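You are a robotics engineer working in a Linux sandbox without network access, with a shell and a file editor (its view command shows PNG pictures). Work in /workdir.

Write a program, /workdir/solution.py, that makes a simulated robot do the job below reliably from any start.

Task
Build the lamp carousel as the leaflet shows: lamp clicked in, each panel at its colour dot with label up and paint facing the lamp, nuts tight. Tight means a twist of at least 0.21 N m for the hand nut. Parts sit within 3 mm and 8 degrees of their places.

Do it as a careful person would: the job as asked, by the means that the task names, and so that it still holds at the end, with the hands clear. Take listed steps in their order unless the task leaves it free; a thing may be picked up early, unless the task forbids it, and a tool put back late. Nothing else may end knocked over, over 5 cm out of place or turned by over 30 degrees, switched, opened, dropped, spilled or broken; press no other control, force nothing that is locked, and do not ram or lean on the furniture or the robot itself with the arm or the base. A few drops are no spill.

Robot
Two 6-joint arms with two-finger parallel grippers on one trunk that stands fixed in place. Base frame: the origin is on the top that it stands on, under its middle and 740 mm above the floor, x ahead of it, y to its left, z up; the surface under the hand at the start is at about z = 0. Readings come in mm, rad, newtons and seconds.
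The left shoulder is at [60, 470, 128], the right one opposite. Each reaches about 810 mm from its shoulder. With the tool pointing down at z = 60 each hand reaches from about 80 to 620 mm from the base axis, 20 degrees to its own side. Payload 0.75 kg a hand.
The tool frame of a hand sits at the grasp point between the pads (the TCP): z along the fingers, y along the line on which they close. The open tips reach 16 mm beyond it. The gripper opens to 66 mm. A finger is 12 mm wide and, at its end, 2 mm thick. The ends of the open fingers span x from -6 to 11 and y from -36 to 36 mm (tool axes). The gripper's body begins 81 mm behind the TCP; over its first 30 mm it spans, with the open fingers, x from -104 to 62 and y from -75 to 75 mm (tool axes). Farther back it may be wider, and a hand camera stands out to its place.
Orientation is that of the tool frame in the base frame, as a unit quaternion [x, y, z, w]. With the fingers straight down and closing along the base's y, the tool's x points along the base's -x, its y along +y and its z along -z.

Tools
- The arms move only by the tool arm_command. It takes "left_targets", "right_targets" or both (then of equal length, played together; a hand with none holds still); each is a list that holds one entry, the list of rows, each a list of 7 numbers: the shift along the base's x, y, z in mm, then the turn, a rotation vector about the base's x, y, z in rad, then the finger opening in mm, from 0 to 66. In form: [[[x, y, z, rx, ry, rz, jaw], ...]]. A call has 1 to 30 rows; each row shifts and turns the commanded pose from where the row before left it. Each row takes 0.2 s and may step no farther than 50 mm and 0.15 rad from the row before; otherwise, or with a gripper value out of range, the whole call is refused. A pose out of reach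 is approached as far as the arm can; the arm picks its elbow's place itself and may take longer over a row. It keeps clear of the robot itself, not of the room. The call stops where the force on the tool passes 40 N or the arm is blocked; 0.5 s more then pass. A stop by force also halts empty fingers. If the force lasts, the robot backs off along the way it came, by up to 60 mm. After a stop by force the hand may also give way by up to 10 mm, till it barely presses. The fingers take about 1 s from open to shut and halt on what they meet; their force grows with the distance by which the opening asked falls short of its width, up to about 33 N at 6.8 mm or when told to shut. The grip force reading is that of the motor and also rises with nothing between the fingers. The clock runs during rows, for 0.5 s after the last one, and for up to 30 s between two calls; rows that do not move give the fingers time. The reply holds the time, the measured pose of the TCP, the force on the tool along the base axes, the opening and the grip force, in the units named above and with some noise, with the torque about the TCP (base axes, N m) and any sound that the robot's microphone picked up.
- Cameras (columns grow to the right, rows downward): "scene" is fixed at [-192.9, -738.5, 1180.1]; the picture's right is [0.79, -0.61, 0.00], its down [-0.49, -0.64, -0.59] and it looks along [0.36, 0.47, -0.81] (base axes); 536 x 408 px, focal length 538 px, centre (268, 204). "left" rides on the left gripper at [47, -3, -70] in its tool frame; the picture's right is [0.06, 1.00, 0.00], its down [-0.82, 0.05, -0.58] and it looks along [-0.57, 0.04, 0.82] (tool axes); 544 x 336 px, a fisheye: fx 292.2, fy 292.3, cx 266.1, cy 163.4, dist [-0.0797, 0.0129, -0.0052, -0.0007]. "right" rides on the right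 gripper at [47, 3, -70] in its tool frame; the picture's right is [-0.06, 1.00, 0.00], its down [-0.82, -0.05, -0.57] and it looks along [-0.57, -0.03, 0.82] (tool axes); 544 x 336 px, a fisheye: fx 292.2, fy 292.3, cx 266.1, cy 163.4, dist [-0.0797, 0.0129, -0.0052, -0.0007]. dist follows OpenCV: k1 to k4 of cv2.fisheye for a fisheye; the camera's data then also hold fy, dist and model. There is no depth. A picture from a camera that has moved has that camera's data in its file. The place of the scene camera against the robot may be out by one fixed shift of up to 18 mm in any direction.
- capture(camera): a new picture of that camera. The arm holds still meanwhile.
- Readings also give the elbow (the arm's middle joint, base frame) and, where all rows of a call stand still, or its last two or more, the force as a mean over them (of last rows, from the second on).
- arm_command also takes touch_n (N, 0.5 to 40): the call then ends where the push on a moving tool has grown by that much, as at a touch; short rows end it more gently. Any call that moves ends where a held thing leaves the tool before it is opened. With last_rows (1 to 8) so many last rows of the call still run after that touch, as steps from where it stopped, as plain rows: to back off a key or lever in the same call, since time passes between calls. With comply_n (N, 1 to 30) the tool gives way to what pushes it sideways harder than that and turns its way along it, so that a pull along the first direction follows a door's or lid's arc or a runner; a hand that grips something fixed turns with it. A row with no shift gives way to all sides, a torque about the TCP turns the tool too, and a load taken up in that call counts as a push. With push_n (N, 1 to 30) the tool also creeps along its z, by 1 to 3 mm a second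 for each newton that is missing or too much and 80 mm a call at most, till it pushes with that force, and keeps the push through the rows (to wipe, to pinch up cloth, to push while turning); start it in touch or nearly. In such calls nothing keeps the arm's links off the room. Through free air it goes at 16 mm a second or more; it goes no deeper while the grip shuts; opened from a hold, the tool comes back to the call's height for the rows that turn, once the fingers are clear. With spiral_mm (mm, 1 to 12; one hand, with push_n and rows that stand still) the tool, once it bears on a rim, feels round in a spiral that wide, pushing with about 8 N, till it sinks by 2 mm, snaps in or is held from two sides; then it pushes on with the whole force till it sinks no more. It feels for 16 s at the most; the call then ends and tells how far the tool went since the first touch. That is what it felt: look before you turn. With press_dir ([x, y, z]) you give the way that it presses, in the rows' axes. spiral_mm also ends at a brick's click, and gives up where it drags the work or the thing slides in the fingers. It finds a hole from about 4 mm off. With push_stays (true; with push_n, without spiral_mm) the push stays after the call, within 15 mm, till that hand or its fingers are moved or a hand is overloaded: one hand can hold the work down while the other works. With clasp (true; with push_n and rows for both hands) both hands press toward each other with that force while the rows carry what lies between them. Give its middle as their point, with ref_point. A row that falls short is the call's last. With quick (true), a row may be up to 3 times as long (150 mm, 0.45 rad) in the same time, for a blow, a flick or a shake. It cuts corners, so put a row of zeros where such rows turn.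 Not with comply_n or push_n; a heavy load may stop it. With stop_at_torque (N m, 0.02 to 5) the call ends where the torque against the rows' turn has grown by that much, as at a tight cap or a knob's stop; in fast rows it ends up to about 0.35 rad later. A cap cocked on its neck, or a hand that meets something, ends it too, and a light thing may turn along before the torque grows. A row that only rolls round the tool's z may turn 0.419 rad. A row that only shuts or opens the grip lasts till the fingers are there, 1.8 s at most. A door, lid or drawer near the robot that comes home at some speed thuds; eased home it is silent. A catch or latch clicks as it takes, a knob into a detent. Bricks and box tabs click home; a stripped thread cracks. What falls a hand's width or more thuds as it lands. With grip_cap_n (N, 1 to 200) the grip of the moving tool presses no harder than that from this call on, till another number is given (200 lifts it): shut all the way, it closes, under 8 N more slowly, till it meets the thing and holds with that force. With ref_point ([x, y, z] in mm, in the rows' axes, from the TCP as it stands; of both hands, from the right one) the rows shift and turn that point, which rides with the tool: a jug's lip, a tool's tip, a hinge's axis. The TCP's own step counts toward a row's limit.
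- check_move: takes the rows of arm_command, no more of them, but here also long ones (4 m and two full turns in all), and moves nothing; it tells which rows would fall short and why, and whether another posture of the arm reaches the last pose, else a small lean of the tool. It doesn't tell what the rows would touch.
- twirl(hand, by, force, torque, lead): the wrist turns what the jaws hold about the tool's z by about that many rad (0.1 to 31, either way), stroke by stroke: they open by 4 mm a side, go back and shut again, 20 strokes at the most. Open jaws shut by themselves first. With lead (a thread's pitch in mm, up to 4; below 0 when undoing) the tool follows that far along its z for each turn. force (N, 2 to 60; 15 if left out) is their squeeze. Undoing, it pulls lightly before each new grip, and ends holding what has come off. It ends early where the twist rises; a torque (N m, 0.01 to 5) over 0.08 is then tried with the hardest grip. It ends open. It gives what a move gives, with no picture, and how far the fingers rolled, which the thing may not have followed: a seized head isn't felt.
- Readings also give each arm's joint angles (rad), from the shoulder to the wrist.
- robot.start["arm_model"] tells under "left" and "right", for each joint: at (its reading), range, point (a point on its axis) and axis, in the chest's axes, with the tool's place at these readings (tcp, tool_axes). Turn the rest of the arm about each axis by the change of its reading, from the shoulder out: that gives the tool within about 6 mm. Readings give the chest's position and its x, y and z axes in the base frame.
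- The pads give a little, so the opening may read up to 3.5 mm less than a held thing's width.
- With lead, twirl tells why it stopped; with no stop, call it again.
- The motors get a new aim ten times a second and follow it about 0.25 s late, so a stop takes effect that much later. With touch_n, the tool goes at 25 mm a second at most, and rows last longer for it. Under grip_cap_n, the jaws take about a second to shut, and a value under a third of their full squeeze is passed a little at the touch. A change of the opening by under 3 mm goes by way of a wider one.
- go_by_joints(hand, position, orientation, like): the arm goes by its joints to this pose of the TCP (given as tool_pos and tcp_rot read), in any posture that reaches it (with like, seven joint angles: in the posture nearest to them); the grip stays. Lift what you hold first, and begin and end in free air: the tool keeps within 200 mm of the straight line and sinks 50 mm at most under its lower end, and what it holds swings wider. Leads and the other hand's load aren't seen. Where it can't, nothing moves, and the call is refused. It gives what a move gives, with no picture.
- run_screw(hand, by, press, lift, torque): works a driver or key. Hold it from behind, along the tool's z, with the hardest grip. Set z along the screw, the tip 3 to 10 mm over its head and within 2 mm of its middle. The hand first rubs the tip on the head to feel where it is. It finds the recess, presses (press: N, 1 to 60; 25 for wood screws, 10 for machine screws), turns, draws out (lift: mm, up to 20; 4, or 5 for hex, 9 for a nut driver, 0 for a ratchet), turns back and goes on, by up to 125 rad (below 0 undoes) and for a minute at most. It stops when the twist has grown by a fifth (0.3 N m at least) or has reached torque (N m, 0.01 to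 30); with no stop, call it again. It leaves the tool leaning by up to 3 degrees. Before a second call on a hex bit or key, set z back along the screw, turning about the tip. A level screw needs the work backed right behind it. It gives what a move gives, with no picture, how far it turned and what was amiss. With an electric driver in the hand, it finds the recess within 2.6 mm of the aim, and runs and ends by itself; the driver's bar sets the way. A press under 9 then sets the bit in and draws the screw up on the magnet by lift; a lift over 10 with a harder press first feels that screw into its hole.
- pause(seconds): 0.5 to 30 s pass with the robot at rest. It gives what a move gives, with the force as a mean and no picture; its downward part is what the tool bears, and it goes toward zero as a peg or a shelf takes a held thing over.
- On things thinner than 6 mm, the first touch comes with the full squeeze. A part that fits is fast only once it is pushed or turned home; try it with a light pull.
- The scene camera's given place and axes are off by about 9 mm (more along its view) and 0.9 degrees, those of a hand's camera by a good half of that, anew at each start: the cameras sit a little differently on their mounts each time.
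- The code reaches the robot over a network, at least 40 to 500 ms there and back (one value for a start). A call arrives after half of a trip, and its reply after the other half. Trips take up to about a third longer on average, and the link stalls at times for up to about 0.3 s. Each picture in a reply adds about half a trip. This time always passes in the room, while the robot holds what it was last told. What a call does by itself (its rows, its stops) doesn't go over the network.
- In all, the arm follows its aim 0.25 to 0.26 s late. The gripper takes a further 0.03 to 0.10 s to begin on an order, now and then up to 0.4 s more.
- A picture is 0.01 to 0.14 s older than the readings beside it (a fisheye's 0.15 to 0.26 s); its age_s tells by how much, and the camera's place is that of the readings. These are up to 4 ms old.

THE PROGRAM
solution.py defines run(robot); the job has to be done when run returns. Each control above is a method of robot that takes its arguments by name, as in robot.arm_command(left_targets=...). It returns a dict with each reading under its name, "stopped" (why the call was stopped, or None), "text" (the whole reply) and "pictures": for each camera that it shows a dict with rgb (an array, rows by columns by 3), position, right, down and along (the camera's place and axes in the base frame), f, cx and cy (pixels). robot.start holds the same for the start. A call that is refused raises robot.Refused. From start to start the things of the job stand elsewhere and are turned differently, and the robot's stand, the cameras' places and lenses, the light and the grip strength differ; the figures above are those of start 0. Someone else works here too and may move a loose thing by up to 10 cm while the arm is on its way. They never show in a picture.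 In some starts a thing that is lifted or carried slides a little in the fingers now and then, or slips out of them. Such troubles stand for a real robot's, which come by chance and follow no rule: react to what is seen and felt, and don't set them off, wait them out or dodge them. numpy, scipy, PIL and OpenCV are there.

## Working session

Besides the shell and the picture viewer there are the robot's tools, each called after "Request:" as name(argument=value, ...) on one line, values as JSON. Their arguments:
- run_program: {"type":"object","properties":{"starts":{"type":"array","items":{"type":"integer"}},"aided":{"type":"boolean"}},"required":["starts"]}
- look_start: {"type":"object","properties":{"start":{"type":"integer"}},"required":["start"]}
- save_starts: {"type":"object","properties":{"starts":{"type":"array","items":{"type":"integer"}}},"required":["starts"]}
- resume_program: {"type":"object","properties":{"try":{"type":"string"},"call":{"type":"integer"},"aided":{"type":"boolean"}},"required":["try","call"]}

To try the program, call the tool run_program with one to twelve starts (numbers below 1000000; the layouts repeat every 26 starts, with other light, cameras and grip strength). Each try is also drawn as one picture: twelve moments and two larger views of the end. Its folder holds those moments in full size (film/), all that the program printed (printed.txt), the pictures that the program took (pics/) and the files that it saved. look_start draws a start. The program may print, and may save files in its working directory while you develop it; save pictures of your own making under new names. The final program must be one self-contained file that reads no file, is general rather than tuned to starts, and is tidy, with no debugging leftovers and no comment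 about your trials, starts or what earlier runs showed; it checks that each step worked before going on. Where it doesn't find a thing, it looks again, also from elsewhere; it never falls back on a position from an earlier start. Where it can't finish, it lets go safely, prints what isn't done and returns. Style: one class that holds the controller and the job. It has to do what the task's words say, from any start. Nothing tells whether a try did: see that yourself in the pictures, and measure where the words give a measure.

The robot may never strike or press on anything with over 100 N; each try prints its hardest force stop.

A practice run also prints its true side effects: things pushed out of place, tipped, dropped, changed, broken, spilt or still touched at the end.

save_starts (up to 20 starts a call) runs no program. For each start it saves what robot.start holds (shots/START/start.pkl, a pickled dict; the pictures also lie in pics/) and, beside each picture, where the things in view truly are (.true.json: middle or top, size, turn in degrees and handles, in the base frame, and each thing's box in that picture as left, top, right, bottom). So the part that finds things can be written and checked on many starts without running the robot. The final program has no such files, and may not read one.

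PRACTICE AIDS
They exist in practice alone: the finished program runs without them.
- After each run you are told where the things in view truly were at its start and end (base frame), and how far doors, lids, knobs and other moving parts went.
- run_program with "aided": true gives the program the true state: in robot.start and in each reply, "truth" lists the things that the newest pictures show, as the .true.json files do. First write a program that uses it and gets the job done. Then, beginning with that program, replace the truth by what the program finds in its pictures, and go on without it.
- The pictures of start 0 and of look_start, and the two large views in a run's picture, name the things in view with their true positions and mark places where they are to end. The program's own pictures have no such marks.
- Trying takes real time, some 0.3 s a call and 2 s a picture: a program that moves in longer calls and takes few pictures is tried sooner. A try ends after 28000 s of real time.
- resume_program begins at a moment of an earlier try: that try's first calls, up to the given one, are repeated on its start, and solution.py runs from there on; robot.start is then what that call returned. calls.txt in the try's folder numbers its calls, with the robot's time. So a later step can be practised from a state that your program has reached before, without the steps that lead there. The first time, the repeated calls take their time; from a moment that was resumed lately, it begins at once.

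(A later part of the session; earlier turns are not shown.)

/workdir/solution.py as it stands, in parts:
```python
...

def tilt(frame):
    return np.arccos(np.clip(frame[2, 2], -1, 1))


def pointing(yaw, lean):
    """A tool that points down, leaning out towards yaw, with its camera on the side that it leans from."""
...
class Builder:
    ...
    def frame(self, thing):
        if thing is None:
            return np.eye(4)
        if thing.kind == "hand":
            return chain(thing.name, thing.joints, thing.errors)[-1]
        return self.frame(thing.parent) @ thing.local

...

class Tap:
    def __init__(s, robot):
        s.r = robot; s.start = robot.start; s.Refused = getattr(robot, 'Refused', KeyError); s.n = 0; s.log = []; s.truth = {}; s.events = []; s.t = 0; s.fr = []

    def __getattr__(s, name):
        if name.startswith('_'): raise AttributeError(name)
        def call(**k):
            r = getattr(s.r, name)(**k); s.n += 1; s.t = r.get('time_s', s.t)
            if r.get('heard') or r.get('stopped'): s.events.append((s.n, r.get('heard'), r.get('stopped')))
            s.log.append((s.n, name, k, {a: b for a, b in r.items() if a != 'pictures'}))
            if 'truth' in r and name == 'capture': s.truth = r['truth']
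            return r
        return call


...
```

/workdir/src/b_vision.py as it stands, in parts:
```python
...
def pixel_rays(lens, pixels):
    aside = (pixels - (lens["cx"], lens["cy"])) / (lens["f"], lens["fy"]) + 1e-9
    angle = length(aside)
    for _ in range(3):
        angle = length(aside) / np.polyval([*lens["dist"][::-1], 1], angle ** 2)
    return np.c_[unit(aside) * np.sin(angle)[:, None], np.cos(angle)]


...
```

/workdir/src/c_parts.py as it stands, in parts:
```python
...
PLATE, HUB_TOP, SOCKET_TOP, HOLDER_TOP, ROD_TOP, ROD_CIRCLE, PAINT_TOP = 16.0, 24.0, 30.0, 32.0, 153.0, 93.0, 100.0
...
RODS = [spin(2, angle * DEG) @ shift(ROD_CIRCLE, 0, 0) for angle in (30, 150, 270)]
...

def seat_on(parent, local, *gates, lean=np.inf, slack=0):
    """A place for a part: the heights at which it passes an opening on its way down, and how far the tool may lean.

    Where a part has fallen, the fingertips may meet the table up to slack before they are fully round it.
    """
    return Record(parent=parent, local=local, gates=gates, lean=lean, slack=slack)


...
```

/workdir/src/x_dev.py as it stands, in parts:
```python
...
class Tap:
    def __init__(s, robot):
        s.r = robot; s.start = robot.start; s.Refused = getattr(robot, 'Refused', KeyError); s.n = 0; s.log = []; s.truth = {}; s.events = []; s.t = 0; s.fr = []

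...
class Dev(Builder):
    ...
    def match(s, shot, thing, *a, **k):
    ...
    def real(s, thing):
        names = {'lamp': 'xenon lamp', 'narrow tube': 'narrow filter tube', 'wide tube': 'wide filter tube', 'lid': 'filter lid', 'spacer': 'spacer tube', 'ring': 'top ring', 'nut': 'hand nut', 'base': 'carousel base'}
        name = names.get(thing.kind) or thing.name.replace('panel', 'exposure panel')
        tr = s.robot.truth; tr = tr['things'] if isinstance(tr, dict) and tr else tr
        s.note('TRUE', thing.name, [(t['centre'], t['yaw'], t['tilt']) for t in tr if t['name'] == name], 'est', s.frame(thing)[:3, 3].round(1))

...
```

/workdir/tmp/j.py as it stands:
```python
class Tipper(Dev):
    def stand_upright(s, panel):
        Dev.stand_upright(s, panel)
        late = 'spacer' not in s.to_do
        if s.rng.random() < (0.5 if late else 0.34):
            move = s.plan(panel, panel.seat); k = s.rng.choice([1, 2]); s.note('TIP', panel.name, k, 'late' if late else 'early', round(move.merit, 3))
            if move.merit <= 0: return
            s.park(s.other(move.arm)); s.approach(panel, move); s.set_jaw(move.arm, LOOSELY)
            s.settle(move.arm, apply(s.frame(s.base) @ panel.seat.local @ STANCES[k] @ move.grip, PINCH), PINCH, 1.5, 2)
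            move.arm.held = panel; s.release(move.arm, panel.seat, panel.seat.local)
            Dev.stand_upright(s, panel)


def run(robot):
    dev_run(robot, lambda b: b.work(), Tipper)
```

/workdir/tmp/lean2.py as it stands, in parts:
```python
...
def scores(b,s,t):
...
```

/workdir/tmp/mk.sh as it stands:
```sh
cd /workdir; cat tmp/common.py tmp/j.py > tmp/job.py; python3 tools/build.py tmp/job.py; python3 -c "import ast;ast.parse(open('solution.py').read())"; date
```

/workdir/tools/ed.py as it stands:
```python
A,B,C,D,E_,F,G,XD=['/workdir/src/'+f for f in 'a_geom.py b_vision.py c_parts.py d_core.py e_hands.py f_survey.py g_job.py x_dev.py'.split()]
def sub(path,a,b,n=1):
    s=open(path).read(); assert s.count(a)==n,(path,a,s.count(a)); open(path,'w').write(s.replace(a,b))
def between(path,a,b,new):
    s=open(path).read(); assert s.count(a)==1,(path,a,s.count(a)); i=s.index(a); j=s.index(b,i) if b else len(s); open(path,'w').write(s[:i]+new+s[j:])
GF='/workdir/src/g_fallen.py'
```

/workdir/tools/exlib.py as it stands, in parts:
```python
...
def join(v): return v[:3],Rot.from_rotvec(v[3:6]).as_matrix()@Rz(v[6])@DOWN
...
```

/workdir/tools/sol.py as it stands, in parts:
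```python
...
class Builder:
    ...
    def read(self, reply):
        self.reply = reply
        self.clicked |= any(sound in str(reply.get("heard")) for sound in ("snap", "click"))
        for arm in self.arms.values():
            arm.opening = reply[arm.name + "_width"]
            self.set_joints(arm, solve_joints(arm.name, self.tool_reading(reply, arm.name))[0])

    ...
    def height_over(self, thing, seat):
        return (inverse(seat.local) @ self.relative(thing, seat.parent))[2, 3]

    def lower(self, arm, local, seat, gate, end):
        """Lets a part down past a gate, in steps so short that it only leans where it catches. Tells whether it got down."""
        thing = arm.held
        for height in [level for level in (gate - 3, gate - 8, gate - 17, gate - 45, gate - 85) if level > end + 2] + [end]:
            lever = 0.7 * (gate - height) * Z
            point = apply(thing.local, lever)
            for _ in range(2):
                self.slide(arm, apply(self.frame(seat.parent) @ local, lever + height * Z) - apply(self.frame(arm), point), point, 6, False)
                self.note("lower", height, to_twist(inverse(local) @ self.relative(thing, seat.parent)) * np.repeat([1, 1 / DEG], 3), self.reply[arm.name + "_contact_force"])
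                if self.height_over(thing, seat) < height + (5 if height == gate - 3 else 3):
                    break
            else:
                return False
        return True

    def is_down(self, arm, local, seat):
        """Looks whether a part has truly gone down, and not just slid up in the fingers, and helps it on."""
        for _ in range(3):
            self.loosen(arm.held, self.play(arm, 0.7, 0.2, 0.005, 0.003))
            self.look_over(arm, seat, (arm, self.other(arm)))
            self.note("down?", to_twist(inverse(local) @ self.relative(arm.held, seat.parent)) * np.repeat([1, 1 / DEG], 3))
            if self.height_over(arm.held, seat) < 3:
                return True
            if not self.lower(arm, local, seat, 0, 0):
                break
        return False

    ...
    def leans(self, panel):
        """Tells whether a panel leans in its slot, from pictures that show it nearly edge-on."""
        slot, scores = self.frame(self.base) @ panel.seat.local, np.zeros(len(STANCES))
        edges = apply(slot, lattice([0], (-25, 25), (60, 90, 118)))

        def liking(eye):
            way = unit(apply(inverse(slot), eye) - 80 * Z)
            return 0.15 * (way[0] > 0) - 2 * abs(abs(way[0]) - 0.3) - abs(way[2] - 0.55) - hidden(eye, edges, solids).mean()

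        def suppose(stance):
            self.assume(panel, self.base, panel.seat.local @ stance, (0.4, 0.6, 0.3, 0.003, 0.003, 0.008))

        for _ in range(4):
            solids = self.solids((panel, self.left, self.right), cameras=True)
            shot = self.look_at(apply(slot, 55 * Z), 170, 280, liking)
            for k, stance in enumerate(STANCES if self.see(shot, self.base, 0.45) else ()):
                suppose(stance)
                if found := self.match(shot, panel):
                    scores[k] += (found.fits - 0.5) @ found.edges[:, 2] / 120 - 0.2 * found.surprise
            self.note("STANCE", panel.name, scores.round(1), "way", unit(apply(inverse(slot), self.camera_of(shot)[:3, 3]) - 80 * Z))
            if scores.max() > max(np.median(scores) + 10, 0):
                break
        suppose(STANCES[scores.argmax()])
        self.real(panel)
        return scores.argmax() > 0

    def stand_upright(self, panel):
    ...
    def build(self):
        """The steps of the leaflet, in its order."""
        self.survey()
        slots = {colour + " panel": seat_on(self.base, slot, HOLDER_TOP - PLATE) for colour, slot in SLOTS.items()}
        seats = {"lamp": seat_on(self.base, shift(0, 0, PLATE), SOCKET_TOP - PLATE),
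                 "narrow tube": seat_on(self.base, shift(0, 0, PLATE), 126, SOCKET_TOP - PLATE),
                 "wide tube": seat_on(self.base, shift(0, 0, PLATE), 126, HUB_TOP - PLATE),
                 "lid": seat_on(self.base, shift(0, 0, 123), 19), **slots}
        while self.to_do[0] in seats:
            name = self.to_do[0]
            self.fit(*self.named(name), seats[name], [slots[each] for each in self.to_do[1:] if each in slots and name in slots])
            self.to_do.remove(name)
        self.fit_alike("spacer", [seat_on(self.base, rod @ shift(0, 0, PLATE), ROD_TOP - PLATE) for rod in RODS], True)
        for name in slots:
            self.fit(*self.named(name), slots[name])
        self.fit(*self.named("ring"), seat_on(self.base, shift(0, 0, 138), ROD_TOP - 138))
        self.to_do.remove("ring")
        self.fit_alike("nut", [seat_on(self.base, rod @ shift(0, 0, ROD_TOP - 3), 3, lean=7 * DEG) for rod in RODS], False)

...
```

```bash
cd /workdir; cp -r src bak/src_9; cat > tmp/e.py <<'EOF'
from ed import *
sub(C,'''def seat_on(parent, local, *gates, lean=np.inf, slack=0):
    """A place for a part: the heights at which it passes an opening on its way down, and how far the tool may lean.

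    Where a part has fallen, the fingertips may meet the table up to slack before they are fully round it.
    """
    return Record(parent=parent, local=local, gates=gates, lean=lean, slack=slack)''',
'''def seat_on(parent, local, *gates, lean=np.inf, near=3, slack=0):
    """A place for a part: the heights at which it passes an opening on its way down, and how far the tool may lean.

    The part may be let go once it is this near. Where a part has fallen, the fingertips may meet the table up to slack
    before they are fully round it.
    """
    return Record(parent=parent, local=local, gates=gates, lean=lean, near=near, slack=slack)''')
sub(E_,'''height + (5 if height == gate - 3 else 3):''','''height + {gate - 3: 5, 0: seat.near}.get(height, 3):''')
sub(E_,'''if self.height_over(arm.held, seat) < 3:''','''if self.height_over(arm.held, seat) < seat.near:''')
sub(G,'''ROD_TOP - PLATE) for rod in RODS], True)''','''ROD_TOP - PLATE, near=8) for rod in RODS], True)''')
sub(E_,'''        return scores.argmax() > 0
''','''        return scores[0] <= max(4, *scores[1:])
''')
sub(E_,'''        for _ in range(3):
            if not self.leans(panel):''','''        for _ in range(4):
            if not self.leans(panel):''')
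EOF
PYTHONPATH=tools python3 tmp/e.py; grep -n "lower\|down?" runs/025_start125/dev.txt | sed -n 45,75p | cut -c1-170; grep -h "lower 0\|lower -" runs/026_start131/dev.txt | cut -c1-150 | tail -30
```

```text
568:[302 662s cpu88] lower 8.0 [ 0.36 -0.28  7.62 -0.3   0.06 -0.18] [1.1, -2.3, -0.5]
570:[303 663s cpu88] lower 0 [ 0.13 -0.35  0.52 -0.14  0.23 -0.2 ] [0.8, -3.0, 6.3]
579:[305 663s cpu89] down? [-0.21 -0.1   0.82 -0.26  0.1  -0.16]
614:[329 717s cpu93] lower 13.0 [-0.25 -0.5  12.58  0.37  0.16  0.38] [3.3, 4.0, 0.0]
616:[330 719s cpu93] lower 8.0 [-0.69  0.88  9.86  0.65  0.33  0.39] [1.0, 1.4, 1.6]
618:[331 720s cpu93] lower 0 [-0.52  0.9   2.42  0.9   0.4   0.41] [1.6, 0.7, 0.9]
623:[333 720s cpu93] down? [-0.32  0.72  2.67  0.87  0.4   0.35]
659:[360 779s cpu97] lower 13.0 [ 1.1  -0.17 12.11 -0.86  0.1  -0.09] [2.6, -3.1, 0.8]
661:[361 780s cpu97] lower 8.0 [-0.46  0.23  8.78 -0.85  0.56 -0.01] [1.3, -1.5, 2.0]
663:[362 782s cpu97] lower 0 [-0.9   0.1   0.84 -0.75  0.88 -0.05] [0.3, -2.4, 6.1]
668:[364 782s cpu98] down? [-0.64  1.75  1.43 -0.13  0.88  0.16]
709:[389 842s cpu105] lower 13.0 [ 0.08 -0.24 12.54 -0.11 -0.09  0.06] [0.7, -0.9, 1.1]
711:[390 843s cpu105] lower 8.0 [-0.17  0.69  9.74  0.04  0.07 -0.04] [-0.2, -1.8, 0.9]
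713:[391 845s cpu105] lower 0 [-0.01  0.38  0.24  0.03  0.09 -0.22] [-0.2, -0.6, 0.7]
720:[393 845s cpu106] down? [-0.25  0.17  0.09  0.04  0.01 -0.13]
763:[423 921s cpu118] lower 13.0 [-0.84 -0.54 10.56 -0.59  1.1  -0.54] [1.5, -5.4, 0.5]
765:[424 922s cpu118] lower 8.0 [-0.25 -0.51  7.79 -0.56  1.   -0.59] [1.4, -4.7, 0.2]
767:[425 924s cpu118] lower 0 [-0.38 -0.54  0.6  -0.58  1.04 -0.83] [1.4, -4.7, 2.1]
775:[427 924s cpu119] down? [-0.24 -0.07  0.6  -0.29  0.91 -0.83]
817:[457 988s cpu127] lower 134.0 [  0.56   0.51 133.91  -0.16   0.51  -0.  ] [3.3, 4.3, 1.3]
819:[458 990s cpu127] lower 129.0 [ -0.49  -0.1  128.53   0.07   0.68   0.33] [2.7, 5.0, 2.2]
821:[459 991s cpu127] lower 120.0 [  0.09   0.32 120.35   0.1    0.75   0.02] [4.5, 5.0, 1.5]
823:[460 994s cpu127] lower 92.0 [-0.71  0.77 93.07  0.21  0.88  0.38] [3.0, 4.9, 1.4]
825:[461 996s cpu127] lower 52.0 [ 0.58 -0.22 53.71 -0.35  0.23  0.39] [0.9, 3.7, 1.0]
827:[462 999s cpu127] lower 0 [ 2.87 -1.43  5.4  -0.95 -0.82  0.56] [-0.7, -0.9, 6.3]
829:[463 1001s cpu127] lower 0 [ 3.32 -1.81  5.24 -1.09 -1.05  0.61] [-0.2, 2.0, 8.7]
847:[476 1021s cpu129] lower 134.0 [  0.31   0.45 135.49  -0.08   0.41  -0.22] [4.3, 5.1, 1.5]
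849:[477 1022s cpu129] lower 129.0 [  0.04   0.07 130.25   0.06   0.33   0.01] [3.9, 6.1, 2.8]
851:[478 1024s cpu129] lower 120.0 [  1.38   0.56 120.95   0.1    0.04   0.25] [2.8, 5.4, 2.9]
853:[479 1026s cpu129] lower 92.0 [ 0.83  0.45 94.2   0.   -0.09  0.37] [2.4, 4.3, 1.0]
855:[480 1029s cpu129] lower 52.0 [ 1.26  0.19 53.32 -0.5  -0.87  0.38] [0.4, 2.0, 0.9]
[45 98s cpu18] lower 0 [ 0.47  0.39  1.23  0.41 -0.49 -0.05] [0.4, 1.7, 3.0]
[93 173s cpu24] lower 0 [ 0.62  0.58  0.47  0.86 -0.67  0.06] [1.2, 2.3, 1.4]
[138 254s cpu33] lower 0 [ 1.31  0.79  2.92  0.45 -0.79 -0.21] [1.4, 1.8, -0.3]
[169 305s cpu39] lower 0 [-0.27 -0.04  0.64  0.43 -0.65  0.27] [1.6, 4.6, 3.1]
[199 355s cpu43] lower 0 [ 0.14  0.78  0.28 -0.07 -0.09  0.55] [2.0, -5.4, 1.9]
[244 422s cpu49] lower 0 [0.19 0.13 0.19 0.05 0.16 0.57] [3.1, -3.4, 4.7]
[277 483s cpu55] lower 0 [-0.65  0.64  1.43  0.51  0.44 -0.22] [0.8, -3.6, 0.8]
[316 540s cpu60] lower 0 [ 0.17  0.39  0.05  0.88  0.21 -0.15] [2.1, 3.2, 3.2]
[373 636s cpu71] lower 0 [-0.02  0.18  0.73  0.19  0.21  0.57] [1.3, -0.5, 1.6]
[442 751s cpu80] lower 0 [ 0.85  0.27  1.01 -0.22 -0.01 -0.19] [0.7, -3.5, 1.5]
[513 861s cpu91] lower 0 [ 0.01  0.28  1.65  0.01 -0.27 -0.33] [1.4, -5.3, 0.2]
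[549 926s cpu100] lower 0 [ 0.76  0.43  0.44  0.16 -0.34  0.6 ] [-0.1, -0.1, 2.7]
[582 981s cpu104] lower 0 [ 2.74  1.81  0.47  0.66 -1.2  -0.11] [1.1, 2.1, 1.6]
[613 1029s cpu108] lower 0 [ 3.2   0.63  0.15  0.03 -1.48  0.56] [0.3, 0.9, 2.4]
[726 1214s cpu127] lower 0 [ 0.09  0.17  0.16  0.14  0.13 -0.24] [3.1, -4.0, -1.1]
[746 1255s cpu137] lower 0 [-0.03 -0.01 -0.61 -0.09 -0.1  -0.28] [0.0, 2.2, 0.9]
[772 1295s cpu144] lower 0 [-0.7   0.11  0.82  0.64  0.05  0.33] [4.2, -4.7, 3.7]
[862 1511s cpu158] lower 0 [-0.52  0.04  1.3  -0.18 -0.19 -0.82] [0.4, 4.7, 1.0]
[973 1748s cpu169] lower 0 [-0.38  0.34  0.97  0.42 -0.23  0.01] [0.6, 3.4, 2.6]
```

```bash
cd /workdir; cat > tmp/e.py <<'EOF'
from ed import *
sub(E_,'''{gate - 3: 5, 0: seat.near}''','''{0: seat.near, gate - 3: 5}''')
sub(G,'''near=8)''','''near=10)''')
EOF
PYTHONPATH=tools python3 tmp/e.py
cat > tools/build.py <<'EOF'
import sys,glob,re
# usage: build.py -> final solution.py ; build.py devjob.py -> dev solution.py ; build.py lib -> tools/sol.py only
src=''.join(open(f).read() for f in sorted(glob.glob('/workdir/src/[a-m]_*.py')))
open('/workdir/tools/sol.py','w').write(src+open('/workdir/src/x_dev.py').read())
final=''.join(l for l in src.splitlines(True) if not re.match(r'\s*(if self\.unseen: )?self\.(note|real)\(',l))
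assert 'self.note' not in final and 'self.real(' not in final
compile(final,'final','exec')
open('/workdir/tools/final.py','w').write(final)
if len(sys.argv)==1: open('/workdir/solution.py','w').write(final)
elif sys.argv[1]!='lib':
    open('/workdir/solution.py','w').write('import os\nos.environ["OMP_NUM_THREADS"]=os.environ["OPENBLAS_NUM_THREADS"]="1"\n'+src+open('/workdir/src/x_dev.py').read()+open(sys.argv[1]).read())
EOF
python3 tools/build.py lib
cat > tools/lint.py <<'EOF'
import ast,re,collections
s=open('/workdir/tools/final.py').read(); t=ast.parse(s)
words=collections.Counter(re.findall(r'\w+',re.sub(r'(?s)""".*?"""|#[^\n]*','',s)))
for n in ast.walk(t):
    if isinstance(n,ast.FunctionDef):
        if words[n.name]<2 and n.name not in('run','__init__'): print('unused def',n.name)
        st={x.id for x in ast.walk(n) if isinstance(x,ast.Name) and isinstance(x.ctx,ast.Store)}|{a.arg for a in n.args.args+n.args.kwonlyargs}
        ld={x.id for x in ast.walk(n) if isinstance(x,ast.Name) and isinstance(x.ctx,ast.Load)}
        for v in st-ld-{'_'}: print('unused var',n.name,v)
ld={x.id for x in ast.walk(t) if isinstance(x,ast.Name) and isinstance(x.ctx,ast.Load)}
for n in t.body:
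    if isinstance(n,ast.Assign):
        for x in ast.walk(n):
            if isinstance(x,ast.Name) and isinstance(x.ctx,ast.Store) and x.id not in ld: print('unused const',x.id)
import builtins
defs={x.id for x in ast.walk(t) if isinstance(x,ast.Name) and isinstance(x.ctx,ast.Store)}|{x.name for x in ast.walk(t) if isinstance(x,(ast.FunctionDef,ast.ClassDef,ast.ExceptHandler))}|{x.arg for x in ast.walk(t) if isinstance(x,ast.arg)}|{(x.asname or x.name) for x in ast.walk(t) if isinstance(x,ast.alias)}
print('undefined',ld-defs-set(dir(builtins)))
L=s.splitlines(); print(len(L),'lines; >140:',sum(len(l)>140 for l in L),'>130:',sum(len(l)>130 for l in L),'>120:',sum(len(l)>120 for l in L))
EOF
python3 tools/lint.py; python3 -c "
import cv2,numpy,os; print(cv2.getNumThreads(), os.cpu_count()); numpy.show_config()" 2>&1 | grep -i "^[0-9]\|openblas config" | head; env | grep -i thread
```

```text
unused def tilt
unused var finger_mask self
unused var learn_lag self
unused var joints_for self
unused var room self
undefined set()
2262 lines; >140: 26 >130: 65 >120: 132
2 2
      "openblas configuration": "OpenBLAS 0.3.30  USE64BITINT DYNAMIC_ARCH NO_AFFINITY Haswell MAX_THREADS=64",
      "openblas configuration": "OpenBLAS 0.3.30  USE64BITINT DYNAMIC_ARCH NO_AFFINITY Haswell MAX_THREADS=64",
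```

```bash
cd /workdir; cat > tmp/e.py <<'EOF'
from ed import *
t='''def tilt(frame):
    return np.arccos(np.clip(frame[2, 2], -1, 1))


'''
sub(A,t,'')
sub(XD,'class Tap:',t+'class Tap:')
EOF
PYTHONPATH=tools python3 tmp/e.py; printf 'def run(robot):\n    dev_run(robot, lambda b: b.work())\n' > tmp/j.py; python3 tools/build.py lib; timeout 400 python3 tmp/t.py 5 2>&1 | tail -3 | cut -c1-200; bash tmp/mk.sh; tail -3 solution.py
```

```text
The carousel is built.
5 cpu36 calls 968 t1697 lam:R0(1.00) nar:R16(.92) wid:R16(.92) lid:R0(.39) blu:L0(.98) <l 0.47 0.54 h0.0> Sl0(0.99) yel:L8(.90) <l 0.30 0.59 h0.0> Sr8(0.96) red:L0(.47) red:R0(.79) <r 0.23 0.56 h0.0> 
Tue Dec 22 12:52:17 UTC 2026
LAYOUTS = [[191.0, -5.0, 323.0, 326.0], [290.0, -11.0, 465.0, 264.0], [249.0, -23.0, 416.0, 347.0], [270.0, -21.0, 427.0, 294.0], [284.0, -12.0, 486.0, 298.0], [267.0, -5.0, 436.0, 313.0], [237.0, 39.0, 415.0, 366.0], [210.0, -27.0, 404.0, 282.0], [261.0, -25.0, 485.0, 308.0], [254.0, -12.0, 448.0, 298.0], [285.0, 0.0, 435.0, 285.0], [215.0, 34.0, 418.0, 351.0], [285.0, 0.0, 505.0, 280.0], [284.0, 42.0, 425.0, 336.0], [287.0, -61.0, 439.0, 222.0], [346.0, -65.0, 496.0, 228.0], [322.0, -15.0, 469.0, 299.0], [304.0, -8.0, 478.0, 291.0], [281.0, -7.0, 477.0, 280.0], [268.0, -12.0, 438.0, 272.0], [322.0, -19.0, 494.0, 295.0], [285.0, 0.0, 451.0, 279.0], [263.0, -20.0, 467.0, 277.0], [249.0, -20.0, 447.0, 316.0], [285.0, -100.0, 470.0, 220.0], [308.0, 32.0, 428.0, 341.0]]
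def run(robot):
    dev_run(robot, lambda b: b.work())
```

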